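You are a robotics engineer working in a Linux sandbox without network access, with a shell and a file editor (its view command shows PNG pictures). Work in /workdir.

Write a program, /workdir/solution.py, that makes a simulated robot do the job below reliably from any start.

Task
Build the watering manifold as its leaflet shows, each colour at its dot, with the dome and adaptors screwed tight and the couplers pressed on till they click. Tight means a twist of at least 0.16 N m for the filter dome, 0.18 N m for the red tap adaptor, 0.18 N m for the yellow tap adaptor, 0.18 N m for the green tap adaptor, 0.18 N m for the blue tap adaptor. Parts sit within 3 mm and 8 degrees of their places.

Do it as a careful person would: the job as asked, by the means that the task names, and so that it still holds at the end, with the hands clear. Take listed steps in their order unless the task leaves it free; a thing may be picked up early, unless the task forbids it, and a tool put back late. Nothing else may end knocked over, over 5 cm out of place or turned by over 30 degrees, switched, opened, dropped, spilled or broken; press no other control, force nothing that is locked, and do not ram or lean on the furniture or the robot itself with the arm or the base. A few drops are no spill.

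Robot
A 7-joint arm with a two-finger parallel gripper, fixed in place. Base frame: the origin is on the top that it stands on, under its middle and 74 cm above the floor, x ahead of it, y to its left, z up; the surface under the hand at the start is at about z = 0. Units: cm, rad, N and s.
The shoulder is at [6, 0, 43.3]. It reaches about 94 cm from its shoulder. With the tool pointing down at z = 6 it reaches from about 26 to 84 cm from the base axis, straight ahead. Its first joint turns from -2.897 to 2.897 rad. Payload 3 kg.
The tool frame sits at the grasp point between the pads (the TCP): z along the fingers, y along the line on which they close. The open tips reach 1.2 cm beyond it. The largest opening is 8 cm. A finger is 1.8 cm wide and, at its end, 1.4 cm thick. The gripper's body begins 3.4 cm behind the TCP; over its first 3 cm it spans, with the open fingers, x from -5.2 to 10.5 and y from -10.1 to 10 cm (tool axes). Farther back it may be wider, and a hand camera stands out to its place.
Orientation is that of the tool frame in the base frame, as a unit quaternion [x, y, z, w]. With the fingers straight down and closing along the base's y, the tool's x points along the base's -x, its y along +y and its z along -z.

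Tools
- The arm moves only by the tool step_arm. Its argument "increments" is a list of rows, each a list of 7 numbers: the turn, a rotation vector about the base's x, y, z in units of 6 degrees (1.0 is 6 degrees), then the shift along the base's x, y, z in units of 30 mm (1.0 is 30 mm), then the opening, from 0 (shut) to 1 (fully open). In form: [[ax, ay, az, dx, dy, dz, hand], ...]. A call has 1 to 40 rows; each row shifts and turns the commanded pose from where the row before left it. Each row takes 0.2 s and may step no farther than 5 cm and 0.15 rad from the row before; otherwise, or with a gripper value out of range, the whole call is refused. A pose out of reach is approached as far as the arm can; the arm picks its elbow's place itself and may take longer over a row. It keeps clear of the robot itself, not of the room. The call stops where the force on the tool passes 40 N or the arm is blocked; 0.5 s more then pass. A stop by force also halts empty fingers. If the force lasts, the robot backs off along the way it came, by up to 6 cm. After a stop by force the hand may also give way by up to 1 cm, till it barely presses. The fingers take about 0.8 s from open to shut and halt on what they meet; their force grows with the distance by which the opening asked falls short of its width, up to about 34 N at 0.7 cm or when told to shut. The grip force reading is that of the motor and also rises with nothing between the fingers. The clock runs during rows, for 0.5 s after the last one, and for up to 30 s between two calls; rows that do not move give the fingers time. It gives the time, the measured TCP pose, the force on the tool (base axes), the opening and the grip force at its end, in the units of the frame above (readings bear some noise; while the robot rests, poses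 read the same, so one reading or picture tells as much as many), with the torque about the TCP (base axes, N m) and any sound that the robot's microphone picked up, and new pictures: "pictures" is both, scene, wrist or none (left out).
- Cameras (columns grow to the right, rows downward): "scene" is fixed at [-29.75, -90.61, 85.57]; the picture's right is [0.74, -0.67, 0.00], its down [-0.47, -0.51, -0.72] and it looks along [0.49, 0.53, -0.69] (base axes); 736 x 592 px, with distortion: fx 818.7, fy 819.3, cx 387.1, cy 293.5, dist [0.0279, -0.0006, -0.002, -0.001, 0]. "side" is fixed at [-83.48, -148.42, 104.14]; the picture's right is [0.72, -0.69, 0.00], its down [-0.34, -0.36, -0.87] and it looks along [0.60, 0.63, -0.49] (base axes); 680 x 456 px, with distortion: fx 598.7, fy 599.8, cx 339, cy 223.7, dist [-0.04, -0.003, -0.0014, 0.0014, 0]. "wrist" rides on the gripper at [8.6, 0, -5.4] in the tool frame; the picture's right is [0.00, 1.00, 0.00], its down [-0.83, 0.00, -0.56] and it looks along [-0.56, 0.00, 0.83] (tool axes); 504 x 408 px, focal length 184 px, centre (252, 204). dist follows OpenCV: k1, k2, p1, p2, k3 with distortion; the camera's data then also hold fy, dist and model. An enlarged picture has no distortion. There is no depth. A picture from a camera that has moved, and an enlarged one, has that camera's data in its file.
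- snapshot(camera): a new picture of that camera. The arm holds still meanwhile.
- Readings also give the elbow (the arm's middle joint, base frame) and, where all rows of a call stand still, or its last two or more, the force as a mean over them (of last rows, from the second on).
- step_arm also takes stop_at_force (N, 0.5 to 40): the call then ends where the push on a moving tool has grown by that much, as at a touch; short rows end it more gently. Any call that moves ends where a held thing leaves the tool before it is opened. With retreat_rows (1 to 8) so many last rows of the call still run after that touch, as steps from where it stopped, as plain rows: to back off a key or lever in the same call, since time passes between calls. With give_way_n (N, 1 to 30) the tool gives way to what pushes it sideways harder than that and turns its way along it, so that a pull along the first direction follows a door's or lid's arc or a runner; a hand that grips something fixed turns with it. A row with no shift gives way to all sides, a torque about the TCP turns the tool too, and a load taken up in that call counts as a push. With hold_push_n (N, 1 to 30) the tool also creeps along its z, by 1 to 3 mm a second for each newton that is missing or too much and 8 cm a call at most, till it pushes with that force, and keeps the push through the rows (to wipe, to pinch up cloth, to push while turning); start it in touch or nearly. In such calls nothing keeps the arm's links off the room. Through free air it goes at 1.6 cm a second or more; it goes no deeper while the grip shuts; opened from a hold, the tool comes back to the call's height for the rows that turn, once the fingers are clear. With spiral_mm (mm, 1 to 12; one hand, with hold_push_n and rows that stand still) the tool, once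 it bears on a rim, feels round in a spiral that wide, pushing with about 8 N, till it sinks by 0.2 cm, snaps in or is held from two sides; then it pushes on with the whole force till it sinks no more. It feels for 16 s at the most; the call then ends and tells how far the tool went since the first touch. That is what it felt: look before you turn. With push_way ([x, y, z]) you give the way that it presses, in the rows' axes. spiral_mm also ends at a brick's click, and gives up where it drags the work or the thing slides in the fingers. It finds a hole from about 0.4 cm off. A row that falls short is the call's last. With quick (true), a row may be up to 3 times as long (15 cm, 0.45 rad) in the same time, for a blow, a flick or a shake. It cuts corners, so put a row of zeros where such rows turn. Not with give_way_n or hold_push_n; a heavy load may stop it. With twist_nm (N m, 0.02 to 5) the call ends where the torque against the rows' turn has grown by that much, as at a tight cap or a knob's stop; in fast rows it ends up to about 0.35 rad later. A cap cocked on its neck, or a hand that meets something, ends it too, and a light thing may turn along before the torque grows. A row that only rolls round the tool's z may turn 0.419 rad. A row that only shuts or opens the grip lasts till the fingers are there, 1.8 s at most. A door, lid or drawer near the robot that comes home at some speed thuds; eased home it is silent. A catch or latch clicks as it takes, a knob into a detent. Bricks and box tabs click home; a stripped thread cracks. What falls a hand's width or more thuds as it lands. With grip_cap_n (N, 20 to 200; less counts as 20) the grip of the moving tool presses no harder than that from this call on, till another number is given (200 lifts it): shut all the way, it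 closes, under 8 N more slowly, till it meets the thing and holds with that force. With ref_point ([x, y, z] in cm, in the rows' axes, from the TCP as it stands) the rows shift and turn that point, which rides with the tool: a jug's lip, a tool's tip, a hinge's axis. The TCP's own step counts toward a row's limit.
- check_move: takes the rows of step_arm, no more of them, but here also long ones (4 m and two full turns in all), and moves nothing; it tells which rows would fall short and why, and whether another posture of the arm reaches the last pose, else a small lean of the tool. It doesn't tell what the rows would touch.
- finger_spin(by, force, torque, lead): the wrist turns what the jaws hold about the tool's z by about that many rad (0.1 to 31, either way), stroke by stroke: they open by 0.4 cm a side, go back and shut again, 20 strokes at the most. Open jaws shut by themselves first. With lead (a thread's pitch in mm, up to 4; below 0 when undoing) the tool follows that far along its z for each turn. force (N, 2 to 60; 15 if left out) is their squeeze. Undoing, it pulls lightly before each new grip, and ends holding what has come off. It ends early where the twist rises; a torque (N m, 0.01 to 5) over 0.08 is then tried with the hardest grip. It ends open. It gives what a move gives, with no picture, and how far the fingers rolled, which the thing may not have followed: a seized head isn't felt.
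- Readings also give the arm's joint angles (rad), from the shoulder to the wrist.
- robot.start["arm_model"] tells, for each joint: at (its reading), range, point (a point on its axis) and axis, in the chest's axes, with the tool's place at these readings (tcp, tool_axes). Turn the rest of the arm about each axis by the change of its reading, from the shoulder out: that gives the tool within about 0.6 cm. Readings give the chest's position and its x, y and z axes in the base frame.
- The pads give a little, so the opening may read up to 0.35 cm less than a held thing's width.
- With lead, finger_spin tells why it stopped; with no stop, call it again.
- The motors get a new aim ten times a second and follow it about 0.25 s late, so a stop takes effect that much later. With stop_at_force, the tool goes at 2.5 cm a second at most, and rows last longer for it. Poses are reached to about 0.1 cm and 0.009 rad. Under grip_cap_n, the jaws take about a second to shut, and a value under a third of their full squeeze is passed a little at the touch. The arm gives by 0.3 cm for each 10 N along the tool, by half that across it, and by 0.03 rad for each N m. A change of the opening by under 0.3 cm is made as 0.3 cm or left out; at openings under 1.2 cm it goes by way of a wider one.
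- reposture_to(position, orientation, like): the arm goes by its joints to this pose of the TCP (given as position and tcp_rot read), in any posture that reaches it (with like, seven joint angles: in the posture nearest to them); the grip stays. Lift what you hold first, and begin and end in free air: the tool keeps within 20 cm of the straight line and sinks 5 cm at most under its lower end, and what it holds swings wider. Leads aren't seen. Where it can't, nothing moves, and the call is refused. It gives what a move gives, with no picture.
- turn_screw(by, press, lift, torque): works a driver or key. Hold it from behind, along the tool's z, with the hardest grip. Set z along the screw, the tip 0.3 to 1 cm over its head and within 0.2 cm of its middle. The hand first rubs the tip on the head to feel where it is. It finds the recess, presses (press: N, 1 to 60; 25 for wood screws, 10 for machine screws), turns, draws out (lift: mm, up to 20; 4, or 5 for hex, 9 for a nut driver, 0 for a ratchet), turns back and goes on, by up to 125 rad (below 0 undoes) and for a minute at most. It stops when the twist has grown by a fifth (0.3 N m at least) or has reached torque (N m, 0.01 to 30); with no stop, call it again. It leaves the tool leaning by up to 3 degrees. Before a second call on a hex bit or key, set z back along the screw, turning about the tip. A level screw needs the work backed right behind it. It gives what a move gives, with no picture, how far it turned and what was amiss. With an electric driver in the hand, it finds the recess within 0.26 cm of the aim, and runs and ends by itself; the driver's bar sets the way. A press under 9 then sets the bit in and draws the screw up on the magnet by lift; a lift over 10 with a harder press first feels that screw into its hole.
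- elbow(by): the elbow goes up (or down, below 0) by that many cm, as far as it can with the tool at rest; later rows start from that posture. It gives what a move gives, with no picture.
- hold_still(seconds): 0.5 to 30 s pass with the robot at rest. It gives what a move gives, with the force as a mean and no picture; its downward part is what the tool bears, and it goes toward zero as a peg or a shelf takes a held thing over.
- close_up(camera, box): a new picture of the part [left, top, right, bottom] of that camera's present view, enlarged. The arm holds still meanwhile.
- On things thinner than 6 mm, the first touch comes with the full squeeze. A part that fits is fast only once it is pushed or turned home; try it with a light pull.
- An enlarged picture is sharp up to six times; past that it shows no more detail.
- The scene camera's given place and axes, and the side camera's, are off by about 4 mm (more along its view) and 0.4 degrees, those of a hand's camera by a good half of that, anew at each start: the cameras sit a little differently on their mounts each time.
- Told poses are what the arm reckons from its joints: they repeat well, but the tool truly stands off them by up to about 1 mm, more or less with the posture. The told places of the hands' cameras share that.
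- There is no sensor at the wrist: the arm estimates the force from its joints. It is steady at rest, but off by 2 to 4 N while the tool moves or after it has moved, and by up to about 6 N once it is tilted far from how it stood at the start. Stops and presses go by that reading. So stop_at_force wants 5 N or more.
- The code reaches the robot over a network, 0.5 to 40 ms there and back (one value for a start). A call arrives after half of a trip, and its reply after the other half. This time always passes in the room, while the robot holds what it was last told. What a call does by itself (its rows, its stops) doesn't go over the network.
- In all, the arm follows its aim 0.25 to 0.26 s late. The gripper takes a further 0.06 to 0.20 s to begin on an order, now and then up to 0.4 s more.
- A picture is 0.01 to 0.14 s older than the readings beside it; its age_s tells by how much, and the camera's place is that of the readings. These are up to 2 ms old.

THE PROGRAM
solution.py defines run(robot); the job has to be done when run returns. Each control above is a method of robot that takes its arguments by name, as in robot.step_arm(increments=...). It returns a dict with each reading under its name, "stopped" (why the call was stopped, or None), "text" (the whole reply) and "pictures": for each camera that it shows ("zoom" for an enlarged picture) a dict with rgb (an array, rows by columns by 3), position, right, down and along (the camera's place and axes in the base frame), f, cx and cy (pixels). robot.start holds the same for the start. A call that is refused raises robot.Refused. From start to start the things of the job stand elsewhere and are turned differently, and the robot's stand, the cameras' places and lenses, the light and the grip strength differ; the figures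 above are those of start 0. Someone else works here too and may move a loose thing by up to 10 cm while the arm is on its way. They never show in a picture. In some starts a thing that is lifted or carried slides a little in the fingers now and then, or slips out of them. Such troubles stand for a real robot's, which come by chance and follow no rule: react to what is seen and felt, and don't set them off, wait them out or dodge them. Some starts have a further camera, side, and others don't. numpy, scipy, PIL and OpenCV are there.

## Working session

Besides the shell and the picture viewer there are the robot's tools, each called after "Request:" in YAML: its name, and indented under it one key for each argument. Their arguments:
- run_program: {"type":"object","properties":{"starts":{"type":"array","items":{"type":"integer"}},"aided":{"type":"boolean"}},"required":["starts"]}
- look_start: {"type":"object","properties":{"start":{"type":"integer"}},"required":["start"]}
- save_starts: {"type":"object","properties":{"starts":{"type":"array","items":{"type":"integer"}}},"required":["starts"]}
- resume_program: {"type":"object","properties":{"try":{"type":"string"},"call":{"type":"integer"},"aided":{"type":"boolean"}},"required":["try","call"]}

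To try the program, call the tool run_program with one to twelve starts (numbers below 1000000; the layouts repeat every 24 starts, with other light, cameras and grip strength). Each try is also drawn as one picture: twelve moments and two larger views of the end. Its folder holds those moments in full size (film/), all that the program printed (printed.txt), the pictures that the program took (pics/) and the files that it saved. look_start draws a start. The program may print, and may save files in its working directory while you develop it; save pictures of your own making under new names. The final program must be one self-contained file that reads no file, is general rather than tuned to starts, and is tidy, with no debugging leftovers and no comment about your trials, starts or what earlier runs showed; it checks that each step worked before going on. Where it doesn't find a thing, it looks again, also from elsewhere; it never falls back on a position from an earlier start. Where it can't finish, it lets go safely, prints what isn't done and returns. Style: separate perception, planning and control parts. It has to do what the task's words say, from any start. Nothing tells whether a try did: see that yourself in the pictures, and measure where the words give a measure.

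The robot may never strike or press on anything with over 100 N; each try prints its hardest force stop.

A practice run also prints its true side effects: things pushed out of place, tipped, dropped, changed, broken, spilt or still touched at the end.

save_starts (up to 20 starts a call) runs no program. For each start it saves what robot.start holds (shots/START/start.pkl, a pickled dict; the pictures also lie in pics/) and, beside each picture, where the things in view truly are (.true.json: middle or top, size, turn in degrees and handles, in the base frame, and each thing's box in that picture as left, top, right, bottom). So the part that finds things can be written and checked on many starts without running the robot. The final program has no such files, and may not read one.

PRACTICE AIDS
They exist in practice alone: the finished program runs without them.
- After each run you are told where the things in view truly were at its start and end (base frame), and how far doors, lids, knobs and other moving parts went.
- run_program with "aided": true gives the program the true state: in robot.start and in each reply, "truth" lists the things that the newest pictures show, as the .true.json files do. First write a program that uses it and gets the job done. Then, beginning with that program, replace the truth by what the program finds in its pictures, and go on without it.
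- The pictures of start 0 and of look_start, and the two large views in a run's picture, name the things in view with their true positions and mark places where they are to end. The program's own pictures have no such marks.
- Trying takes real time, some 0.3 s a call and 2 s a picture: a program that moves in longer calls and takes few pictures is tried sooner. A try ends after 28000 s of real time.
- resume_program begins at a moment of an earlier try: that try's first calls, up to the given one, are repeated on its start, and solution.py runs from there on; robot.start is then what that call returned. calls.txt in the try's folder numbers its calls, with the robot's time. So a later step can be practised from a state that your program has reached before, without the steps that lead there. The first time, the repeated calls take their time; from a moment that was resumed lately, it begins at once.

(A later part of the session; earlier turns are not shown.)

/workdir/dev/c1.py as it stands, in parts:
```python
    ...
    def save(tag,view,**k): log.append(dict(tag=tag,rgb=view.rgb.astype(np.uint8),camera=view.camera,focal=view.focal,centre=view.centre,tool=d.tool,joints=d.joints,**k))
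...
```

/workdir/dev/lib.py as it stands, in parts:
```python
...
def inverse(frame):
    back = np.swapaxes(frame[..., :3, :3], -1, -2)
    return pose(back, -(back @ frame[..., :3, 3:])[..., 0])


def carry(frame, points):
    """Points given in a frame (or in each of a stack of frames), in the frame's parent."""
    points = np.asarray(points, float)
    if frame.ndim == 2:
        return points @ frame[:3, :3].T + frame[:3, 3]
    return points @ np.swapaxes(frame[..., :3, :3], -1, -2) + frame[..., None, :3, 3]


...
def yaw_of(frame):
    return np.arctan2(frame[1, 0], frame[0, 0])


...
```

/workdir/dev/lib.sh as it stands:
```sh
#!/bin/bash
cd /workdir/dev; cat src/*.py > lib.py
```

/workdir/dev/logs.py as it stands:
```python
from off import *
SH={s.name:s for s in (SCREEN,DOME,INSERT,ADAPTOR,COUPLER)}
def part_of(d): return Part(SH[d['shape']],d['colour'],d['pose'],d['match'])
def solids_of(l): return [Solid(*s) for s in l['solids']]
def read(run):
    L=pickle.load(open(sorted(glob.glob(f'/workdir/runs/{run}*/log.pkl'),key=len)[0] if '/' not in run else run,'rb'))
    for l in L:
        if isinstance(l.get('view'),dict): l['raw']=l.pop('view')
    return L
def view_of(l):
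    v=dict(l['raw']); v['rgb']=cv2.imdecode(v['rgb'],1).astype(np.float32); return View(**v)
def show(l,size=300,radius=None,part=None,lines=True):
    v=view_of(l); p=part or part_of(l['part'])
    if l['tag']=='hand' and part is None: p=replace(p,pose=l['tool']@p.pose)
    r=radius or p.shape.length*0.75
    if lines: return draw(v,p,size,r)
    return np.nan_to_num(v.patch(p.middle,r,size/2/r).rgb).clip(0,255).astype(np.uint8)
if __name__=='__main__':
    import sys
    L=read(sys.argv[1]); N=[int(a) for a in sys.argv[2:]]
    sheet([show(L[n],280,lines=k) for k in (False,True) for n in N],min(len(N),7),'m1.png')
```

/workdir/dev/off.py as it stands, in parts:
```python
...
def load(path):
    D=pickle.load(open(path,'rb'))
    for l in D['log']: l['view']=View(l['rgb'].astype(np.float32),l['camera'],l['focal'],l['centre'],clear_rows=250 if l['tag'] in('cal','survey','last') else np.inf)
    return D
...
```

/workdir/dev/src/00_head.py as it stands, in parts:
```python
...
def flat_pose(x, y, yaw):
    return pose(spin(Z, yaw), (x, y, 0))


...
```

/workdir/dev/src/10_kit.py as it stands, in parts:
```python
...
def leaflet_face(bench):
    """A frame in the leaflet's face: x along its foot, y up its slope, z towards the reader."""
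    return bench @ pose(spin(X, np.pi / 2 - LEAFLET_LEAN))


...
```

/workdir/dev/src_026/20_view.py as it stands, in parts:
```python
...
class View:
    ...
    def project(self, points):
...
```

Request:
run_program:
  starts: [72,73,75,76,77,78,79,80,82,83]
  aided: true

```text
start 72: the program ran to its end; ended at 1771 s after 1082 calls; force stops 0; side effects: none; picture: runs/027_start72/film.png
truly, at the start (base frame, cm): watering manifold middle [39.4, -32.4, 3.8], turned -86.0 degrees; filter screen middle [25.7, -15.6, 3.0], turned 25.0 degrees; flow insert middle [26.9, -32.4, 1.3], turned 58.0 degrees; flow insert middle [21.5, -39.1, 1.3], turned 56.0 degrees; flow insert middle [24.3, -46.5, 1.3], turned 107.0 degrees; flow insert middle [42.0, -67.6, 1.3], turned -173.0 degrees; filter dome middle [47.3, -5.7, 2.4], turned -158.0 degrees; red tap adaptor middle [35.7, -3.8, 1.6], turned 82.0 degrees; red hose coupler middle [19.0, -59.6, 3.0], turned 155.0 degrees; yellow tap adaptor middle [10.1, -31.7, 1.6], turned -35.0 degrees; yellow hose coupler middle [27.5, -39.0, 1.5], turned 120.0 degrees; green tap adaptor middle [17.9, -5.1, 1.6], turned 34.0 degrees; green hose coupler middle [28.8, -74.2, 1.5], turned -102.0 degrees; blue tap adaptor middle [25.5, -23.2, 1.6], turned -151.0 degrees; blue hose coupler middle [16.7, -44.6, 1.5], turned 91.0 degrees; insert block middle [34.5, -61.3, 0.9], turned -90.0 degrees
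truly, at the end (base frame, cm): watering manifold middle [39.0, -32.0, 3.8], turned -88.0 degrees; filter screen middle [38.5, -18.5, 9.0], turned -50.0 degrees; flow insert middle [38.8, -26.1, 7.5], turned 52.0 degrees; flow insert middle [39.1, -32.5, 7.6], turned 115.0 degrees; flow insert middle [39.4, -39.0, 7.5], turned -179.0 degrees; flow insert middle [39.6, -45.6, 7.5], turned -145.0 degrees; filter dome middle [38.4, -18.5, 9.5], turned 103.0 degrees; red tap adaptor middle [38.8, -26.0, 8.9], turned -30.0 degrees; red hose coupler middle [19.0, -59.6, 3.0], turned 155.0 degrees; yellow tap adaptor middle [35.8, -38.8, 3.9], turned 99.0 degrees; yellow hose coupler middle [6.6, -46.2, 3.0], turned 105.0 degrees; green tap adaptor middle [39.3, -39.0, 8.9], turned -120.0 degrees; green hose coupler middle [28.8, -74.2, 1.5], turned -102.0 degrees; blue tap adaptor middle [39.6, -45.5, 8.9], turned 121.0 degrees; blue hose coupler middle [13.6, -44.6, 1.5], turned -180.0 degrees; leaflet middle [57.9, -34.8, 13.3], turned -90.0 degrees
Stopped, because yellow tap adaptor: the part cannot be grasped. Not done: yellow tap adaptor, red hose coupler, yellow hose coupler, green hose coupler, blue hose coupler.

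start 73: the program ran to its end; ended at 2312 s after 1612 calls; force stops 0; side effects: none; picture: runs/027_start73/film.png
truly, at the start (base frame, cm): watering manifold middle [36.0, 40.4, 3.8], turned 1.0 degrees; filter screen middle [22.8, 16.4, 3.0], turned 77.0 degrees; flow insert middle [54.3, 23.5, 1.3], turned -13.0 degrees; flow insert middle [74.4, 39.2, 1.3], turned -43.0 degrees; flow insert middle [63.8, 43.9, 1.3], turned 89.0 degrees; flow insert middle [37.6, 29.7, 1.3], turned 63.0 degrees; filter dome middle [9.9, 39.4, 2.4], turned 70.0 degrees; red tap adaptor middle [-0.9, 27.6, 1.6], turned -113.0 degrees; red hose coupler middle [62.6, 17.2, 1.5], turned 155.0 degrees; yellow tap adaptor middle [26.6, 27.3, 1.6], turned -153.0 degrees; yellow hose coupler middle [35.1, 18.6, 1.5], turned -114.0 degrees; green tap adaptor middle [8.0, 26.2, 1.6], turned -159.0 degrees; green hose coupler middle [72.8, 21.7, 1.5], turned 56.0 degrees; blue tap adaptor middle [28.9, 17.3, 1.6], turned -80.0 degrees; blue hose coupler middle [46.0, 27.6, 1.5], turned -47.0 degrees; leaflet middle [34.8, 57.9, 13.3], turned 0.0 degrees
truly, at the end (base frame, cm): watering manifold middle [35.9, 40.4, 3.8], turned 0.0 degrees; filter screen middle [22.4, 40.3, 9.0], turned -58.0 degrees; flow insert middle [36.5, 40.5, 7.5], turned 15.0 degrees; flow insert middle [49.5, 40.5, 7.5], turned 0.0 degrees; flow insert middle [43.0, 40.5, 7.5], turned -41.0 degrees; flow insert middle [30.0, 40.4, 7.5], turned 32.0 degrees; filter dome middle [22.4, 40.3, 9.5], turned -65.0 degrees; red tap adaptor middle [29.9, 40.4, 8.9], turned 12.0 degrees; red hose coupler middle [29.9, 40.4, 12.1], turned -91.0 degrees; yellow tap adaptor middle [36.4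, 40.4, 8.9], turned 92.0 degrees; yellow hose coupler middle [36.4, 40.4, 12.1], turned 26.0 degrees; green tap adaptor middle [42.9, 40.5, 8.9], turned 58.0 degrees; green hose coupler middle [42.9, 40.5, 12.1], turned 43.0 degrees; blue tap adaptor middle [49.4, 40.5, 8.9], turned -37.0 degrees; blue hose coupler middle [49.4, 40.5, 12.1], turned -171.0 degrees; leaflet middle [34.8, 57.9, 13.3], turned 0.0 degrees
The manifold is built.

start 75: the program ran to its end; ended at 2420 s after 1618 calls; force stops 1, the hardest at 40 N; side effects: none; picture: runs/027_start75/film.png
truly, at the start (base frame, cm): watering manifold middle [40.1, 3.0, 3.8], turned -90.0 degrees; filter screen middle [13.3, 40.8, 3.0], turned -97.0 degrees; flow insert middle [30.4, 6.7, 1.3], turned -43.0 degrees; flow insert middle [11.7, -31.2, 1.3], turned 79.0 degrees; flow insert middle [21.1, -28.4, 1.3], turned -29.0 degrees; flow insert middle [50.1, -19.1, 1.3], turned 143.0 degrees; filter dome middle [39.0, 46.1, 2.4], turned 119.0 degrees; red tap adaptor middle [21.7, 23.9, 2.5], turned -176.0 degrees; red hose coupler middle [22.6, -20.7, 1.5], turned -25.0 degrees; yellow tap adaptor middle [28.5, 15.4, 1.6], turned 75.0 degrees; yellow hose coupler middle [24.5, -3.8, 1.5], turned -33.0 degrees; green tap adaptor middle [23.7, 40.5, 1.6], turned -136.0 degrees; green hose coupler middle [28.9, -31.6, 1.5], turned -92.0 degrees; blue hose coupler middle [23.5, -10.9, 1.5], turned 162.0 degrees; insert block middle [34.5, -21.3, 0.9], turned -90.0 degrees; leaflet middle [56.9, 6.2, 13.3], turned -90.0 degrees
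truly, at the end (base frame, cm): watering manifold middle [40.5, 3.1, 3.8], turned -89.0 degrees; filter screen middle [40.3, 16.6, 9.0], turned 100.0 degrees; flow insert middle [40.5, 9.1, 7.5], turned -102.0 degrees; flow insert middle [40.7, -3.9, 7.5], turned -178.0 degrees; flow insert middle [40.9, -10.4, 7.5], turned 51.0 degrees; flow insert middle [40.6, 2.6, 7.5], turned 38.0 degrees; filter dome middle [40.2, 16.6, 9.5], turned -152.0 degrees; red tap adaptor middle [40.4, 9.1, 8.9], turned 127.0 degrees; red hose coupler middle [40.4, 9.1, 12.1], turned -163.0 degrees; yellow tap adaptor middle [40.5, 2.6, 8.9], turned 23.0 degrees; yellow hose coupler middle [40.5, 2.6, 12.1], turned 43.0 degrees; green tap adaptor middle [40.7, -3.9, 8.9], turned -79.0 degrees; green hose coupler middle [40.7, -3.9, 12.1], turned 134.0 degrees; blue tap adaptor middle [40.8, -10.4, 8.9], turned -164.0 degrees; blue hose coupler middle [40.8, -10.4, 12.1], turned 85.0 degrees; leaflet middle [56.9, 6.2, 13.3], turned -90.0 degrees
truly, parts that move: rubbish wheelie bin lid turns from 0 (shut) to 110 (open) degrees: -0 at the start, -0 to -0 on the way, -0 at the end
The manifold is built.

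start 76: the program ran to its end; ended at 420 s after 211 calls; force stops 1, the hardest at 40 N; side effects: none; picture: runs/027_start76/film.png
truly, at the start (base frame, cm): watering manifold middle [46.5, -8.7, 3.8], turned -141.0 degrees; filter screen middle [58.9, 22.7, 3.0], turned 29.0 degrees; flow insert middle [29.5, -22.3, 1.3], turned 3.0 degrees; flow insert middle [33.5, 0.6, 1.3], turned 135.0 degrees; flow insert middle [9.0, -31.0, 1.3], turned 25.0 degrees; flow insert middle [4.9, -35.4, 1.3], turned 58.0 degrees; filter dome middle [63.0, 15.7, 2.4], turned 73.0 degrees; red tap adaptor middle [49.9, 14.1, 1.6], turned 50.0 degrees; red hose coupler middle [17.0, -6.3, 1.5], turned 167.0 degrees; yellow tap adaptor middle [30.9, 10.1, 1.6], turned 49.0 degrees; yellow hose coupler middle [23.5, -11.3, 1.5], turned -64.0 degrees; green tap adaptor middle [45.9, 20.8, 1.6], turned -84.0 degrees; green hose coupler middle [5.6, -19.4, 1.5], turned -167.0 degrees; blue tap adaptor middle [38.5, 10.5, 2.5], turned 122.0 degrees; blue hose coupler middle [14.9, -15.8, 1.5], turned 77.0 degrees; leaflet middle [56.4, -25.5, 13.3], turned -135.0 degrees
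truly, at the end (base frame, cm): watering manifold middle [46.5, -8.7, 3.8], turned -141.0 degrees; filter screen middle [58.9, 22.7, 3.0], turned 29.0 degrees; flow insert middle [29.5, -22.3, 1.3], turned 3.0 degrees; flow insert middle [33.5, 0.6, 1.3], turned 135.0 degrees; flow insert middle [9.0, -31.0, 1.3], turned 25.0 degrees; flow insert middle [4.9, -35.4, 1.3], turned 58.0 degrees; filter dome middle [63.0, 15.7, 2.4], turned 73.0 degrees; red tap adaptor middle [49.9, 14.1, 1.6], turned 50.0 degrees; red hose coupler middle [17.0, -6.3, 1.5], turned 167.0 degrees; yellow tap adaptor middle [30.9, 10.1, 1.6], turned 49.0 degrees; yellow hose coupler middle [23.5, -11.3, 1.5], turned -64.0 degrees; green tap adaptor middle [45.9, 20.8, 1.6], turned -84.0 degrees; green hose coupler middle [5.6, -19.4, 1.5], turned -167.0 degrees; blue tap adaptor middle [38.5, 10.5, 2.5], turned 122.0 degrees; blue hose coupler middle [14.9, -15.8, 1.5], turned 77.0 degrees
Stopped, because the arm was stopped on its way: the force on the tool passed its limit at 40 N (the readings are from after the stop); the commanded pose is now the measured one. Not done: everything.

start 77: the program ran to its end; ended at 1838 s after 1298 calls; force stops 2, the hardest at 40 N; side effects: none; picture: runs/027_start77/film.png
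truly, at the start (base frame, cm): watering manifold middle [39.5, 37.3, 3.8], turned -90.0 degrees; filter screen middle [29.9, 68.5, 3.0], turned 33.0 degrees; flow insert middle [23.4, -5.6, 1.3], turned -149.0 degrees; flow insert middle [56.7, 9.1, 1.3], turned 123.0 degrees; flow insert middle [43.0, 5.7, 1.3], turned -118.0 degrees; flow insert middle [27.5, 36.6, 1.3], turned -63.0 degrees; filter dome middle [43.9, 69.4, 2.4], turned 4.0 degrees; red tap adaptor middle [17.7, 60.5, 1.6], turned -74.0 degrees; red hose coupler middle [18.5, 0.8, 1.5], turned 127.0 degrees; yellow tap adaptor middle [23.6, 42.9, 1.6], turned 16.0 degrees; yellow hose coupler middle [24.7, 28.6, 1.5], turned -30.0 degrees; green tap adaptor middle [10.6, 60.4, 2.5], turned 179.0 degrees; green hose coupler middle [40.2, -3.9, 1.5], turned -171.0 degrees; blue tap adaptor middle [34.5, 59.5, 1.6], turned 168.0 degrees; blue hose coupler middle [20.4, 20.8, 1.5], turned 72.0 degrees
truly, at the end (base frame, cm): watering manifold middle [39.4, 37.3, 3.8], turned -90.0 degrees; filter screen middle [39.4, 50.8, 9.0], turned -89.0 degrees; flow insert middle [39.4, 23.8, 7.5], turned 14.0 degrees; flow insert middle [39.4, 30.3, 7.5], turned -77.0 degrees; flow insert middle [39.4, 36.8, 7.5], turned -88.0 degrees; flow insert middle [39.5, 43.3, 7.5], turned -139.0 degrees; filter dome middle [39.5, 50.8, 9.5], turned 80.0 degrees; red tap adaptor middle [39.4, 43.3, 8.9], turned 121.0 degrees; red hose coupler middle [39.4, 43.3, 12.1], turned 68.0 degrees; yellow tap adaptor middle [39.4, 36.8, 8.9], turned 150.0 degrees; yellow hose coupler middle [39.4, 36.8, 12.1], turned 95.0 degrees; green tap adaptor middle [39.4, 30.3, 8.9], turned 119.0 degrees; green hose coupler middle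 [39.4, 30.3, 12.1], turned -56.0 degrees; blue tap adaptor middle [39.3, 23.8, 8.9], turned -13.0 degrees; blue hose coupler middle [39.3, 23.8, 12.1], turned -120.0 degrees; leaflet middle [57.3, 34.9, 13.3], turned -91.0 degrees
The manifold is built.

start 78: the program ran to its end; ended at 2107 s after 1449 calls; force stops 0; side effects: none; picture: runs/027_start78/film.png
truly, at the start (base frame, cm): watering manifold middle [38.6, -18.1, 3.8], turned -134.0 degrees; filter screen middle [57.6, 18.4, 3.0], turned -143.0 degrees; flow insert middle [14.6, -23.0, 1.3], turned 89.0 degrees; flow insert middle [2.0, -46.9, 1.3], turned -98.0 degrees; flow insert middle [22.5, -12.1, 1.3], turned 147.0 degrees; flow insert middle [10.0, -43.0, 1.3], turned 45.0 degrees; filter dome middle [57.8, 2.8, 2.4], turned 99.0 degrees; red tap adaptor middle [35.6, 17.0, 1.6], turned 154.0 degrees; red hose coupler middle [7.9, -18.5, 1.5], turned -94.0 degrees; yellow tap adaptor middle [38.6, 4.7, 1.6], turned -46.0 degrees; yellow hose coupler middle [32.2, -3.5, 1.5], turned -19.0 degrees; green tap adaptor middle [41.2, 23.7, 1.6], turned 70.0 degrees; green hose coupler middle [3.5, -26.2, 3.0], turned 155.0 degrees; blue tap adaptor middle [48.1, 5.2, 1.6], turned 21.0 degrees; blue hose coupler middle [17.0, -16.1, 1.5], turned 56.0 degrees; leaflet middle [51.7, -30.2, 13.3], turned -135.0 degrees
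truly, at the end (base frame, cm): 
Stopped, because yellow tap adaptor: the part cannot be grasped. Not done: yellow tap adaptor, red hose coupler, yellow hose coupler, green hose coupler, blue hose coupler.

start 79: the program ran to its end; ended at 877 s after 569 calls; force stops 2, the hardest at 42 N; side effects: none; picture: runs/027_start79/film.png
truly, at the start (base frame, cm): watering manifold middle [39.5, -34.9, 3.8], turned -90.0 degrees; filter screen middle [41.7, -0.6, 3.0], turned -173.0 degrees; flow insert middle [39.0, -69.6, 1.3], turned -179.0 degrees; flow insert middle [21.4, -75.9, 1.3], turned 21.0 degrees; flow insert middle [25.7, -39.1, 1.3], turned 83.0 degrees; flow insert middle [22.1, -43.4, 1.3], turned 18.0 degrees; filter dome middle [26.3, -7.8, 2.4], turned 163.0 degrees; red tap adaptor middle [8.1, -19.7, 1.6], turned -100.0 degrees; red hose coupler middle [17.5, -53.9, 1.5], turned -13.0 degrees; yellow tap adaptor middle [17.2, -27.3, 1.6], turned -164.0 degrees; yellow hose coupler middle [17.1, -34.1, 1.5], turned -23.0 degrees; green tap adaptor middle [26.4, 6.1, 1.6], turned 64.0 degrees; green hose coupler middle [23.6, -63.3, 1.5], turned -175.0 degrees; blue tap adaptor middle [24.6, -29.5, 1.6], turned 88.0 degrees; blue hose coupler middle [29.3, -46.1, 1.5], turned 98.0 degrees; insert block middle [34.5, -61.3, 0.9], turned -90.0 degrees
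truly, at the end (base frame, cm): watering manifold middle [39.5, -34.8, 3.8], turned -90.0 degrees; filter screen middle [39.4, -21.3, 9.0], turned 56.0 degrees; flow insert middle [46.3, -47.7, 1.1], turned 157.0 degrees; flow insert middle [39.5, -41.9, 7.6], turned 65.0 degrees; flow insert middle [39.5, -28.9, 7.6], turned 127.0 degrees; flow insert middle [39.5, -35.4, 7.6], turned 51.0 degrees; filter dome middle [39.5, -21.3, 9.5], turned 20.0 degrees; red tap adaptor middle [8.1, -19.7, 1.6], turned -100.0 degrees; red hose coupler middle [17.5, -53.9, 1.5], turned -13.0 degrees; yellow tap adaptor middle [17.2, -27.3, 1.6], turned -164.0 degrees; yellow hose coupler middle [17.1, -34.1, 1.5], turned -23.0 degrees; green tap adaptor middle [26.4, 6.1, 1.6], turned 64.0 degrees; green hose coupler middle [23.6, -63.3, 1.5], turned -175.0 degrees; blue tap adaptor middle [24.6, -29.5, 1.6], turned 88.0 degrees; blue hose coupler middle [29.3, -46.1, 1.5], turned 98.0 degrees; leaflet middle [57.4, -34.4, 13.3], turned -89.0 degrees
Stopped, because outlet 4 flow insert: the part cannot be grasped. Not done: outlet 4 flow insert, red tap adaptor, yellow tap adaptor, green tap adaptor, blue tap adaptor, red hose coupler, yellow hose coupler, green hose coupler, blue hose coupler.

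start 80: the program ran to its end; ended at 2430 s after 1690 calls; force stops 0; side effects: none; picture: runs/027_start80/film.png
truly, at the start (base frame, cm): watering manifold middle [33.4, 40.0, 3.8], turned -1.0 degrees; filter screen middle [29.6, 23.3, 3.0], turned 79.0 degrees; flow insert middle [49.0, 23.4, 1.3], turned -7.0 degrees; flow insert middle [75.1, 35.8, 1.3], turned -145.0 degrees; flow insert middle [74.9, 44.7, 1.3], turned 169.0 degrees; flow insert middle [62.3, 50.8, 1.3], turned -158.0 degrees; filter dome middle [7.8, 34.4, 2.4], turned -52.0 degrees; red tap adaptor middle [22.4, 8.4, 1.6], turned -180.0 degrees; red hose coupler middle [61.1, 25.9, 1.5], turned 61.0 degrees; yellow tap adaptor middle [22.6, 29.0, 1.6], turned -159.0 degrees; yellow hose coupler middle [42.8, 24.6, 1.5], turned -86.0 degrees; green tap adaptor middle [-4.5, 26.4, 1.6], turned -51.0 degrees; green hose coupler middle [69.4, 24.7, 1.5], turned -127.0 degrees; blue tap adaptor middle [29.4, 17.3, 1.6], turned 25.0 degrees; blue hose coupler middle [52.4, 17.8, 3.0], turned -89.0 degrees; insert block middle [61.3, 34.5, 0.9], turned 0.0 degrees
truly, at the end (base frame, cm): watering manifold middle [33.3, 40.0, 3.8], turned -1.0 degrees; filter screen middle [19.8, 40.3, 9.0], turned -86.0 degrees; flow insert middle [27.4, 40.2, 7.5], turned 53.0 degrees; flow insert middle [46.8, 39.7, 7.5], turned -125.0 degrees; flow insert middle [40.4, 39.9, 7.5], turned 78.0 degrees; flow insert middle [33.8, 40.0, 7.5], turned -158.0 degrees; filter dome middle [19.8, 40.3, 9.5], turned 151.0 degrees; red tap adaptor middle [27.3, 40.1, 8.9], turned -9.0 degrees; red hose coupler middle [27.3, 40.1, 12.1], turned 165.0 degrees; yellow tap adaptor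 middle [33.8, 40.0, 8.9], turned -97.0 degrees; yellow hose coupler middle [33.8, 40.0, 12.1], turned -30.0 degrees; green tap adaptor middle [40.3, 39.8, 8.9], turned -42.0 degrees; green hose coupler middle [40.3, 39.8, 12.1], turned 77.0 degrees; blue tap adaptor middle [46.8, 39.7, 8.9], turned 126.0 degrees; blue hose coupler middle [46.8, 39.7, 12.1], turned -60.0 degrees; leaflet middle [34.8, 57.9, 13.3], turned 0.0 degrees
The manifold is built.

start 82: the program ran to its end; ended at 2255 s after 1666 calls; force stops 0; side effects: none; picture: runs/027_start82/film.png
truly, at the start (base frame, cm): watering manifold middle [55.3, -1.5, 3.8], turned -138.0 degrees; filter screen middle [58.5, 20.5, 3.0], turned 14.0 degrees; flow insert middle [49.4, 9.2, 1.3], turned 153.0 degrees; flow insert middle [27.5, 4.9, 1.3], turned -41.0 degrees; flow insert middle [39.4, -31.5, 1.3], turned -1.0 degrees; flow insert middle [32.6, -27.2, 1.3], turned 161.0 degrees; filter dome middle [74.3, 19.7, 2.4], turned 84.0 degrees; red tap adaptor middle [58.9, 29.7, 1.6], turned 129.0 degrees; red hose coupler middle [21.6, -14.9, 1.5], turned -44.0 degrees; yellow tap adaptor middle [39.3, 21.3, 1.6], turned -153.0 degrees; yellow hose coupler middle [36.7, -0.9, 3.0], turned 107.0 degrees; green tap adaptor middle [53.3, 41.8, 1.6], turned -121.0 degrees; green hose coupler middle [16.2, -25.5, 1.5], turned 70.0 degrees; blue tap adaptor middle [53.3, 27.7, 1.6], turned -40.0 degrees; blue hose coupler middle [25.6, -7.4, 1.5], turned 167.0 degrees; leaflet middle [65.8, -16.0, 13.3], turned -135.0 degrees
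truly, at the end (base frame, cm): watering manifold middle [55.3, -1.5, 3.8], turned -138.0 degrees; filter screen middle [65.4, 7.6, 9.0], turned 67.0 degrees; flow insert middle [59.8, 2.6, 7.5], turned 108.0 degrees; flow insert middle [50.2, -6.2, 7.5], turned -6.0 degrees; flow insert middle [45.4, -10.6, 7.5], turned 143.0 degrees; flow insert middle [54.9, -1.9, 7.5], turned 82.0 degrees; filter dome middle [65.3, 7.6, 9.5], turned -4.0 degrees; red tap adaptor middle [59.7, 2.5, 8.9], turned -60.0 degrees; red hose coupler middle [59.7, 2.5, 12.1], turned 90.0 degrees; yellow tap adaptor middle [54.9, -1.9, 8.9], turned 71.0 degrees; yellow hose coupler middle [54.9, -1.9, 12.1], turned 48.0 degrees; green tap adaptor middle [50.1, -6.2, 8.9], turned 8.0 degrees; green hose coupler middle [50.1, -6.2, 12.1], turned 122.0 degrees; blue tap adaptor middle [45.3, -10.6, 8.9], turned 1.0 degrees; blue hose coupler middle [45.3, -10.6, 12.1], turned 58.0 degrees; leaflet middle [65.8, -16.0, 13.3], turned -135.0 degrees
The manifold is built.

start 83: the program ran to its end; ended at 1992 s after 1387 calls; force stops 1, the hardest at 40 N; side effects: none; picture: runs/027_start83/film.png
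truly, at the start (base frame, cm): watering manifold middle [39.0, 15.2, 3.8], turned -90.0 degrees; filter screen middle [42.1, 49.2, 3.0], turned -40.0 degrees; flow insert middle [26.8, -3.0, 1.3], turned 87.0 degrees; flow insert middle [38.7, -23.0, 1.3], turned 24.0 degrees; flow insert middle [29.7, 9.3, 1.3], turned -56.0 degrees; flow insert middle [52.0, -11.3, 1.3], turned 137.0 degrees; filter dome middle [34.2, 37.6, 3.2], turned 174.0 degrees; red tap adaptor middle [20.6, 35.3, 1.6], turned -6.0 degrees; red hose coupler middle [16.4, -9.0, 1.5], turned -50.0 degrees; yellow tap adaptor middle [29.4, 30.0, 1.6], turned -81.0 degrees; yellow hose coupler middle [21.6, 16.0, 1.5], turned 10.0 degrees; green tap adaptor middle [20.3, 45.4, 1.6], turned 109.0 degrees; green hose coupler middle [20.2, -19.0, 1.5], turned 108.0 degrees; blue tap adaptor middle [20.5, 27.6, 1.6], turned -10.0 degrees; blue hose coupler middle [24.7, -10.0, 1.5], turned -71.0 degrees; insert block middle [34.5, -11.3, 0.9], turned -90.0 degrees
truly, at the end (base frame, cm): watering manifold middle [39.0, 15.1, 3.8], turned -90.0 degrees; filter screen middle [39.1, 28.6, 9.0], turned 46.0 degrees; flow insert middle [39.0, 21.1, 7.6], turned -124.0 degrees; flow insert middle [39.1, 8.0, 7.5], turned 83.0 degrees; flow insert middle [39.0, 1.6, 7.5], turned 139.0 degrees; flow insert middle [39.1, 14.6, 7.5], turned -54.0 degrees; filter dome middle [39.1, 28.6, 9.5], turned -27.0 degrees; red tap adaptor middle [46.5, 29.1, 1.5], turned 99.0 degrees; red hose coupler middle [16.4, -9.0, 1.5], turned -50.0 degrees; yellow tap adaptor middle [39.0, 14.6, 8.9], turned -10.0 degrees; yellow hose coupler middle [21.6, 16.0, 1.5], turned 10.0 degrees; green tap adaptor middle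 [39.0, 8.1, 8.9], turned 172.0 degrees; green hose coupler middle [20.2, -19.0, 1.5], turned 108.0 degrees; blue tap adaptor middle [39.0, 1.6, 8.9], turned 6.0 degrees; blue hose coupler middle [24.7, -10.0, 1.5], turned -71.0 degrees; leaflet middle [57.9, 15.2, 13.3], turned -90.0 degrees
Stopped, because red tap adaptor: the part cannot be grasped. Not done: red tap adaptor, red hose coupler, yellow hose coupler, green hose coupler, blue hose coupler.
```

```bash
cd /workdir/runs; cut -c1-220 027_start76/trace.txt | tail -40; tail -5 027_start76/calls.txt
```

```text
 298.1   #89 identify blue coupler [ 14.91 -15.82   1.5 ] t90 m0.68 d39 err [ 0.01 -0.02  0.  ] tilt 90 dyaw 1
 298.1   #90 identify yellow coupler [ 23.55 -11.3    1.5 ] t90 m0.79 d36 err [0.05 0.   0.  ] tilt 90 dyaw 1
 298.1   #91 overview 13 spots
 298.1   #92 identify yellow coupler [ 23.77 -30.12   4.8 ] t0 m-0.30 d36 err [  0.27 -18.82   3.3 ] tilt 90 dyaw 64
 298.1   #93 identify green coupler [  5.54 -19.45   1.5 ] t90 m0.56 d44 err [-0.06 -0.05 -0.  ] tilt 90 dyaw -0
 298.1  look round [71.29 11.31  0.  ]
 319.9   #94 identify  dome [63.04 15.8   2.4 ] t90 m0.77 d30 err [ 0.04  0.1  -0.  ] tilt 90 dyaw 0
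 319.9   #95 overview 6 spots
 319.9   #96 identify  dome [89.5  25.62  3.2 ] t0 m0.14 d34 err [26.5   9.92  0.8 ] tilt 90 dyaw -73
 319.9   #97 LEANING  insert [91.04 23.92  1.32] t45 m0.19 d34 err [57.54 23.32  0.02] tilt 0 dyaw 0
 319.9  look round [33.9  35.02  0.  ]
 334.9   #98 overview 6 spots
 334.9   #99 identify red coupler [60.16 22.62  3.  ] t0 m-0.36 d46 err [43.16 28.92  1.5 ] tilt 90 dyaw -167
 334.9  look round [53.6  33.01  0.  ]
 343.6   #100 identify  screen [58.88 22.78  3.  ] t0 m0.61 d28 err [-0.02  0.08  0.  ] tilt 0 dyaw -0
 343.6   #101 overview 6 spots
 343.6  look round [ 27.88 -24.07   0.  ]
 350.7   #102 identify  insert [ 29.7  -22.32   1.25] t0 m0.76 d31 err [ 0.2  -0.02 -0.05] tilt 0 dyaw -0
 350.7   #103 overview 9 spots
 350.7  look round [44.75 43.87  0.  ]
 357.3   #104 overview 6 spots
 357.3   #105 identify red coupler [59.66 22.44  3.  ] t0 m-0.25 d37 err [42.66 28.74  1.5 ] tilt 90 dyaw -167
 357.3  look round [80.13  0.46  0.  ]
 366.8   #106 overview 3 spots
 366.8  look round [ 36.73 -34.92   0.  ]
 378.1   #107 overview 4 spots
 378.1   #108 identify yellow coupler [ 40.75 -35.97   3.  ] t0 m-0.23 d32 err [ 17.25 -24.67   1.5 ] tilt 90 dyaw 64
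 378.1   #109 identify  dome [ 42.27 -36.81   2.4 ] t90 m0.09 d32 err [-20.73 -52.51  -0.  ] tilt 90 dyaw -132
 378.1   #110 LEANING  insert [ 40.54 -36.56   1.2 ] t60 m0.06 d32 err [ 11.04 -14.26  -0.1 ] tilt 0 dyaw 0
 378.1  look round [73.29 31.01  0.  ]
 398.1   #111 overview 2 spots
 398.1  look round [  8.19 -22.07   0.  ]
 406.6   #112 identify  insert [  8.95 -31.03   1.25] t0 m0.67 d36 err [-0.05 -0.03 -0.05] tilt 0 dyaw -0
 406.6   #113 identify blue coupler [ 14.9  -15.77   1.5 ] t90 m0.73 d37 err [0.   0.03 0.  ] tilt 90 dyaw 1
 406.6   #114 identify green coupler [  5.52 -19.41   1.5 ] t90 m0.62 d40 err [-0.08 -0.01  0.  ] tilt 90 dyaw -1
 406.6   #115 overview 8 spots
 406.6  look round [64.45 41.86  0.  ]
 419.6   STOP the force on the tool passed its limit at 40 N (the readings are from after the stop); the commanded pose is n [62.8  41.68 24.23] [ 0.78  0.7  -0.18  1.55  0.15  0.91  0.55]
 419.6 TROUBLE in travel : the arm was stopped on its way: the force on the tool passed its limit at 40 N (the readings are from after the stop); the commanded pose is now the measured one | tool [62.8  41.68 24.23] w 8.
 420.4 real 902 s
207 410.0 s close_up
208 414.5 s reposture_to
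209 417.0 s reposture_to
210 419.6 s reposture_to
211 420.4 s step_arm
```

View /workdir/runs/027_start76/film.png

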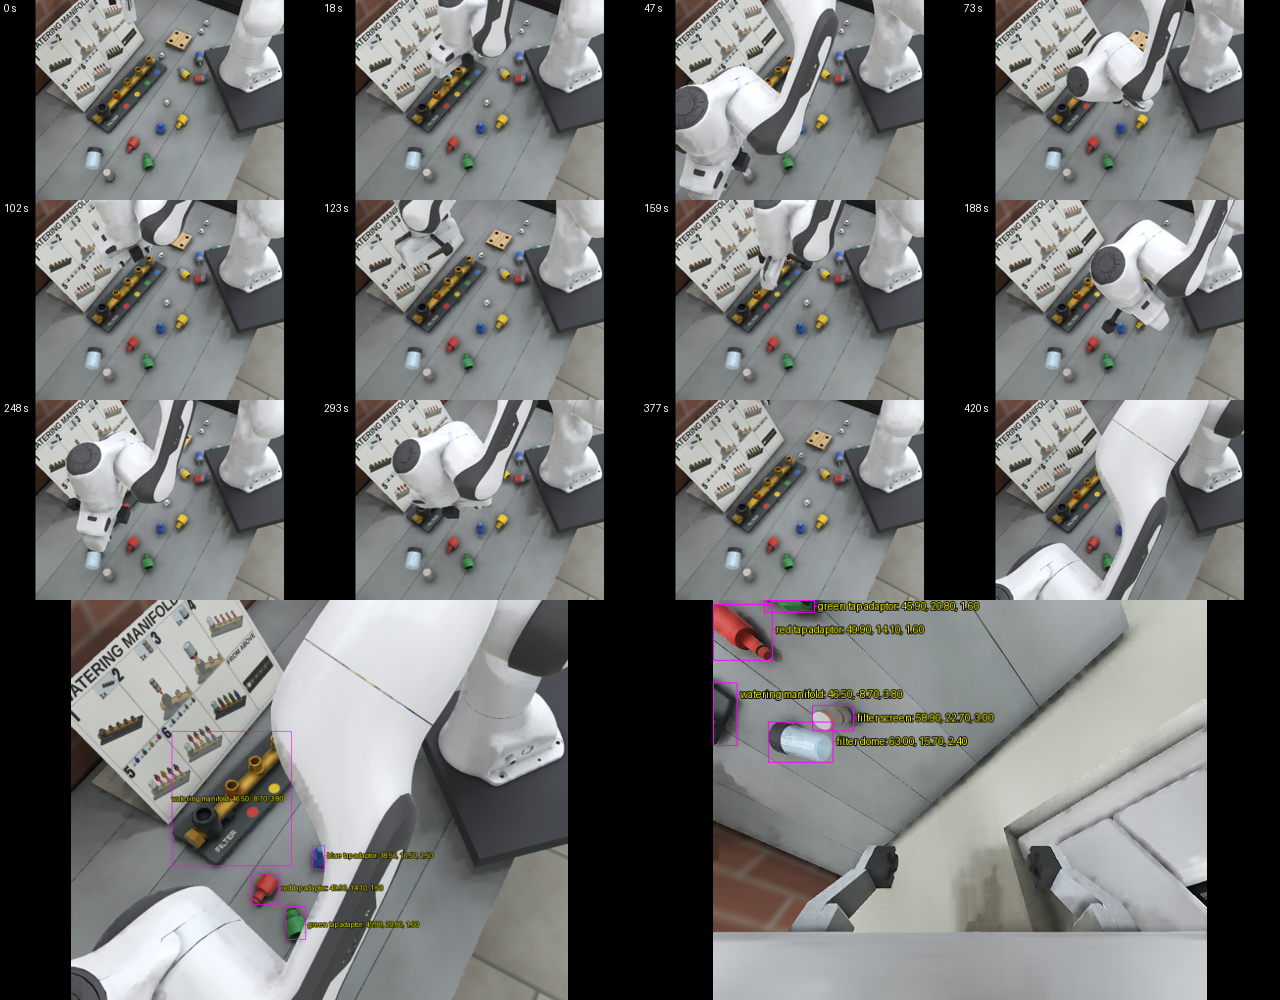

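```bash
cd /workdir/dev; cut -c1-170 ../runs/027_start76/trace.txt | head -60; python - <<'E'
import pickle,numpy as np,glob
from lib import *
for f in sorted(glob.glob('/workdir/runs/02[567]*/log.pkl')):
    L=pickle.load(open(f,'rb'))
    e=[l for l in L if l['tag']=='overview'][0]
    lf=[t for l in L for t in l['truth'] if t['name']=='leaflet']
    b=e['bench']
    print(f[14:26],b[:2,3].round(1),round(np.degrees(yaw_of(b)),1), lf and (carry(inverse(b),lf[0]['centre']).round(1),lf[0]['yaw']))
E
```

```text
  18.8   #0.. dots from 22 [4, 4, 4, 2]
  18.8   calibrated [46.64 -8.78  0.  ] -140.81 n [4, 4, 4, 2] misfit 0.005 [-0.16  0.16 -0.6 ]
  23.4   #8 overview 7 spots
  23.4   #9 identify red adaptor [49.95 14.14  1.6 ] t90 m0.78 d44 err [0.05 0.04 0.  ] tilt 90 dyaw -4
  23.4   #10 identify green adaptor [45.86 20.93  1.6 ] t90 m0.67 d49 err [-0.04  0.13  0.  ] tilt 90 dyaw -5
  23.4   #11 identify blue adaptor [38.47 10.61  2.5 ] t0 m0.85 d51 err [-0.03  0.11  0.  ] tilt 0 dyaw -0
  23.4   #12 identify  screen [58.91 22.85  3.  ] t0 m0.66 d46 err [ 0.01  0.15 -0.  ] tilt 0 dyaw -0
  23.4   #13 identify  dome [79.66 42.42  2.4 ] t90 m0.14 d50 err [16.66 26.72 -0.  ] tilt 90 dyaw -139
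  23.4   #14 identify  dome [63.04 15.85  2.4 ] t90 m0.69 d39 err [ 0.04  0.15 -0.  ] tilt 90 dyaw 1
  47.7   #15 overview 7 spots
  47.7   #16 identify yellow adaptor [30.81 10.16  1.6 ] t90 m0.86 d51 err [-0.09  0.06  0.  ] tilt 90 dyaw -4
  47.7   #17 identify  insert [33.37  0.54  1.25] t0 m0.60 d53 err [-0.13 -0.06 -0.05] tilt 0 dyaw -0
  57.8   #18 overview 6 spots
  57.8   #19 identify red coupler [17.  -6.3  1.5] t90 m0.79 d48 err [-0. -0.  0.] tilt 90 dyaw 2
  57.8   #20 identify yellow coupler [ 23.53 -11.32   1.5 ] t90 m0.74 d47 err [ 0.03 -0.02 -0.  ] tilt 90 dyaw 0
  70.2   #21 overview 8 spots
  70.2   #22 identify yellow coupler [ 19.48 -23.99   4.8 ] t0 m-0.36 d47 err [ -4.02 -12.69   3.3 ] tilt 90 dyaw 64
  70.2   #23 identify yellow coupler [ 26.03 -23.93   3.3 ] t90 m-0.30 d45 err [  2.53 -12.63   1.8 ] tilt 90 dyaw 127
  70.2   #24 identify blue coupler [ 14.98 -15.8    1.5 ] t90 m0.77 d40 err [ 0.08 -0.    0.  ] tilt 90 dyaw 0
  70.2   #25 identify  insert [ 29.62 -22.28   1.25] t0 m0.67 d39 err [ 0.12  0.02 -0.05] tilt 0 dyaw -0
  86.6   #26 overview 11 spots
  86.6   #27 identify yellow coupler [ 23.19 -29.63   4.8 ] t0 m-0.22 d37 err [ -0.31 -18.33   3.3 ] tilt 90 dyaw 64
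  86.6   #28 identify yellow coupler [ 40.92 -35.18   1.5 ] t90 m-0.26 d38 err [ 17.42 -23.88   0.  ] tilt 90 dyaw -74
  86.6   #29 identify yellow coupler [ 39.61 -37.16   3.  ] t0 m-0.29 d39 err [ 16.11 -25.86   1.5 ] tilt 90 dyaw 64
  86.6   #30 identify  dome [ 41.53 -37.27   2.4 ] t90 m0.27 d39 err [-21.47 -52.97  -0.  ] tilt 90 dyaw -131
  86.6  look round [40.74  4.47  0.  ]
 105.0   #31 identify blue adaptor [38.53 10.57  2.5 ] t0 m0.71 d31 err [0.03 0.07 0.  ] tilt 0 dyaw -0
 105.0   #32 identify yellow adaptor [30.85 10.17  1.6 ] t90 m0.85 d36 err [-0.05  0.07  0.  ] tilt 90 dyaw -4
 105.0   #33 identify  insert [33.43  0.57  1.25] t0 m0.65 d34 err [-0.07 -0.03 -0.05] tilt 0 dyaw -0
 105.0   #34 overview 7 spots
 105.0  look round [40.74  4.47  0.  ]
 117.2   #35 identify blue adaptor [38.62 10.6   2.5 ] t0 m0.71 d32 err [0.12 0.1  0.  ] tilt 0 dyaw -0
 117.2   #36 identify  insert [33.51  0.6   1.25] t0 m0.65 d32 err [ 0.01  0.   -0.05] tilt 0 dyaw -0
 117.2   #37 overview 17 spots
 117.2   #38 identify red coupler [59.47 23.61  3.  ] t0 m-0.27 d40 err [42.47 29.91  1.5 ] tilt 90 dyaw -167
 117.2   #39 identify yellow coupler [ 20.32 -23.88   4.8 ] t0 m-0.37 d49 err [ -3.18 -12.58   3.3 ] tilt 90 dyaw 64
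 117.2  look round [40.74  4.47  0.  ]
 129.0   #40 identify yellow adaptor [30.89 10.2   1.6 ] t90 m0.88 d33 err [-0.01  0.1   0.  ] tilt 90 dyaw -4
 129.0   #41 identify blue adaptor [38.55 10.61  2.5 ] t0 m0.64 d29 err [0.05 0.11 0.  ] tilt 0 dyaw -0
 129.0   #42 identify  insert [33.46  0.6   1.25] t0 m0.64 d34 err [-0.04  0.   -0.05] tilt 0 dyaw -0
 129.0   #43 overview 7 spots
 129.0   #44 identify  insert [10.42 25.06  1.07] t71 m0.01 d47 err [-23.08  24.46  -0.23] tilt 0 dyaw 0
 129.0  look round [40.74  4.47  0.  ]
 143.7   #45 identify yellow adaptor [30.87 10.19  1.6 ] t90 m0.86 d36 err [-0.03  0.09  0.  ] tilt 90 dyaw -4
 143.7   #46 identify blue adaptor [38.55 10.59  2.5 ] t0 m0.72 d31 err [0.05 0.09 0.  ] tilt 0 dyaw -0
 143.7   #47 identify  insert [33.44  0.59  1.25] t0 m0.66 d34 err [-0.06 -0.01 -0.05] tilt 0 dyaw -0
 143.7   #48 overview 7 spots
 143.7  look round [49.59 -6.38  0.  ]
 155.6   #49 overview 15 spots
 155.6   #50 identify red coupler [58.08 21.81  1.5 ] t90 m-0.17 d39 err [41.08 28.11  0.  ] tilt 90 dyaw 57
 155.6   #51 identify red coupler [59.93 23.56  3.  ] t0 m-0.32 d41 err [42.93 29.86  1.5 ] tilt 90 dyaw -167
 155.6   #52 identify  screen [ 24.34 -18.19   3.05] t90 m-0.13 d38 err [-34.56 -40.89   0.05] tilt 0 dyaw 0
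 155.6   #53 identify  screen [ 27.27 -21.08   3.05] t90 m-0.19 d38 err [-31.63 -43.78   0.05] tilt 0 dyaw -0
 155.6  look round [51.59 13.32  0.  ]
 170.5   #54 identify red adaptor [50.   14.19  1.6 ] t90 m0.85 d31 err [0.1  0.09 0.  ] tilt 90 dyaw -5
 170.5   #55 identify green adaptor [45.94 20.95  1.6 ] t90 m0.77 d34 err [0.04 0.15 0.  ] tilt 90 dyaw -5
 170.5   #56 identify  screen [59.   22.86  3.  ] t0 m0.63 d35 err [0.1  0.16 0.  ] tilt 0 dyaw -0
 170.5   #57 identify  dome [63.11 15.86  2.4 ] t90 m0.59 d33 err [0.11 0.16 0.  ] tilt 90 dyaw 0
 170.5   #58 overview 10 spots
 170.5   #59 identify red coupler [59.28 23.51  3.  ] t0 m-0.28 d37 err [42.28 29.81  1.5 ] tilt 90 dyaw -167
025_start10/ [59.1 -6.4] -137.0 (array([ 1.7, 11.5, 13.3]), -135.0)
025_start11/ [48.4 14.7] -88.9 (array([-0.3,  9.5, 13.3]), -90.0)
025_start2/l [ 48.3 -34.6] -90.0 (array([ 0.2,  9.6, 13.3]), -90.0)
025_start3/l [47.4  5.8] -89.5 (array([-0.3,  9.5, 13.3]), -90.0)
025_start37/ [35.1 48.4] -0.2 (array([-0.3,  9.5, 13.3]), 0.0)
025_start4/l [ 50.6 -13.1] -140.7 (array([ 3.4, 13.2, 13.3]), -135.0)
025_start6/l [ 45.2 -23.3] -135.6 (array([ 0.2,  9.5, 13.3]), -135.0)
025_start7/l [ 47.8 -34.8] -88.8 (array([-0.2,  9.6, 13.3]), -89.0)
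026_start12/ [ 38.4 -47.6] 179.7 (array([-0.1,  9.4, 13.3]), 180.0)
026_start13/ [34.8 48.4] -0.1 (array([-0.1,  9.5, 13.3]), 0.0)
026_start2/l [ 48.3 -34.6] -90.0 (array([ 0.2,  9.6, 13.3]), -90.0)
026_start24/ [ 48.4 -34.4] -90.7 (array([ 0.3,  9.5, 13.3]), -90.0)
026_start25/ [34.9 48.5] 0.8 (array([ 0. ,  9.4, 13.3]), 0.0)
026_start27/ [47.3  6.5] -90.0 (array([ 0.3,  9.6, 13.3]), -90.0)
026_start30/ [ 44.9 -23.4] -134.4 (array([ 0.1,  9.6, 13.3]), -135.0)
026_start31/ [ 47.9 -34.4] -89.0 (array([ 0.2,  9.5, 13.3]), -89.0)
026_start49/ [35.  48.6] 0.6 (array([-0.1,  9.3, 13.3]), 0.0)
026_start9/l [ 48.5 -34.3] -90.3 (array([ 0.5,  9.4, 13.3]), -90.0)
027_start72/ [ 48.5 -34.7] -89.4 (array([ 0.2,  9.4, 13.3]), -90.0)
027_start73/ [34.5 48.4] 0.6 (array([ 0.4,  9.5, 13.3]), 0.0)
027_start75/ [47.4  6.6] -90.0 (array([ 0.4,  9.5, 13.3]), -90.0)
027_start76/ [ 53.4 -11. ] -140.8 (array([ 6.8, 13.1, 13.3]), -135.0)
027_start77/ [47.8 35.5] -91.2 (array([ 0.4,  9.5, 13.3]), -91.0)
027_start78/ [ 43.7 -21.4] -133.5 (array([ 0.9, 11.8, 13.3]), -135.0)
027_start79/ [ 47.7 -34.4] -88.8 (array([ 0.2,  9.7, 13.3]), -89.0)
027_start80/ [34.6 48.2] -0.5 (array([ 0.2,  9.7, 13.3]), 0.0)
027_start82/ [59.2 -9.2] -135.3 (array([ 0.1,  9.5, 13.3]), -135.0)
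027_start83/ [48.4 15.4] -90.6 (array([ 0.1,  9.5, 13.3]), -90.0)
```

```bash
cd /workdir/dev; cat off.py | head -60; ./lib.sh; cat > t40.py <<'E'
from logs import *
import sys
ims=[]
for run in sys.argv[1:]:
    L=read(run); e=[l for l in L if l['tag']=='overview'][0]
    lf=[t for l in L for t in l['truth'] if t['name']=='leaflet'][0]
    tb=flat_pose(*lf['centre'][:2],np.radians(lf['yaw']))@flat_pose(0,-9.5,0)
    for l in L[:8:2]:
        v=view_of(l); im=v.rgb.astype(np.uint8).copy()
        for b,c in ((tb,(0,255,0)),(e['bench'],(255,0,255))):
            t=np.linspace(0,1,30); o=np.array([((2*a-1)*21,y,0) for y in (0,29.7) for a in t]+[(x,a*29.7,0) for x in(-21,21) for a in t])
            for p in v.project(carry(leaflet_face(b),o)):
                if np.isfinite(p).all(): cv2.circle(im,tuple(int(x) for x in p),1,c,-1)
        ims.append(cv2.resize(im,(400,324)))
from PIL import Image
Image.fromarray(np.vstack([np.hstack(ims[i:i+4]) for i in range(0,len(ims),4)])).save('m1.png')
E
python t40.py 027_start76 027_start78 025_start10
```

```text
from lib import *
import pickle,glob,time
from PIL import Image
np.set_printoptions(precision=2,suppress=True,linewidth=200)
def load(path):
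    D=pickle.load(open(path,'rb'))
    for l in D['log']: l['view']=View(l['rgb'].astype(np.float32),l['camera'],l['focal'],l['centre'],clear_rows=250 if l['tag'] in('cal','survey','last') else np.inf)
    return D
def calibrate(D,tag='calzoom'):
    V=[l['view'] for l in D['log'] if l['tag']==tag]
    M=find_manifold(V[:1]); S=[(v,n,p) for v in V for n,c,p in find_dots(v,M,0.8)]
    M,E,err=fit_manifold(M,S,True); return M,E,err,len(S)
def draw(view,part,size=300,radius=4.5):
    p=view.patch(part.middle,radius,size/2/radius); im=np.ascontiguousarray(np.nan_to_num(p.rgb).clip(0,255).astype(np.uint8))
    pts,_,w=Sketch(part.shape,part.pose,p.eye).edges()
    for u in p.project(carry(part.pose,pts)):
        cv2.circle(im,tuple(np.round((u-.5)*16).astype(int)),12,(255,0,255),-1,cv2.LINE_AA,4)
    cv2.putText(im,'%s %d %.2f'%(part.shape.name[-7:],round(np.degrees(part.tilt)),part.match),(3,14),0,.5,(0,0,0),3);cv2.putText(im,'%s %d %.2f'%(part.shape.name[-7:],round(np.degrees(part.tilt)),part.match),(3,14),0,.5,(255,255,255))
    return im
def sheet(ims,cols,out):
    h=max(i.shape[0] for i in ims); w=max(i.shape[1] for i in ims); m=np.zeros((h*((len(ims)+cols-1)//cols),w*cols,3),np.uint8)
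    for k,i in enumerate(ims): m[k//cols*h:k//cols*h+i.shape[0],k%cols*w:k%cols*w+i.shape[1]]=i
    Image.fromarray(m).save(out)
def kinds(name):
    c=name.split()[0]
    if c in COLOURS: return (ADAPTOR,COUPLER),c
    return (SCREEN,DOME,INSERT),None
```

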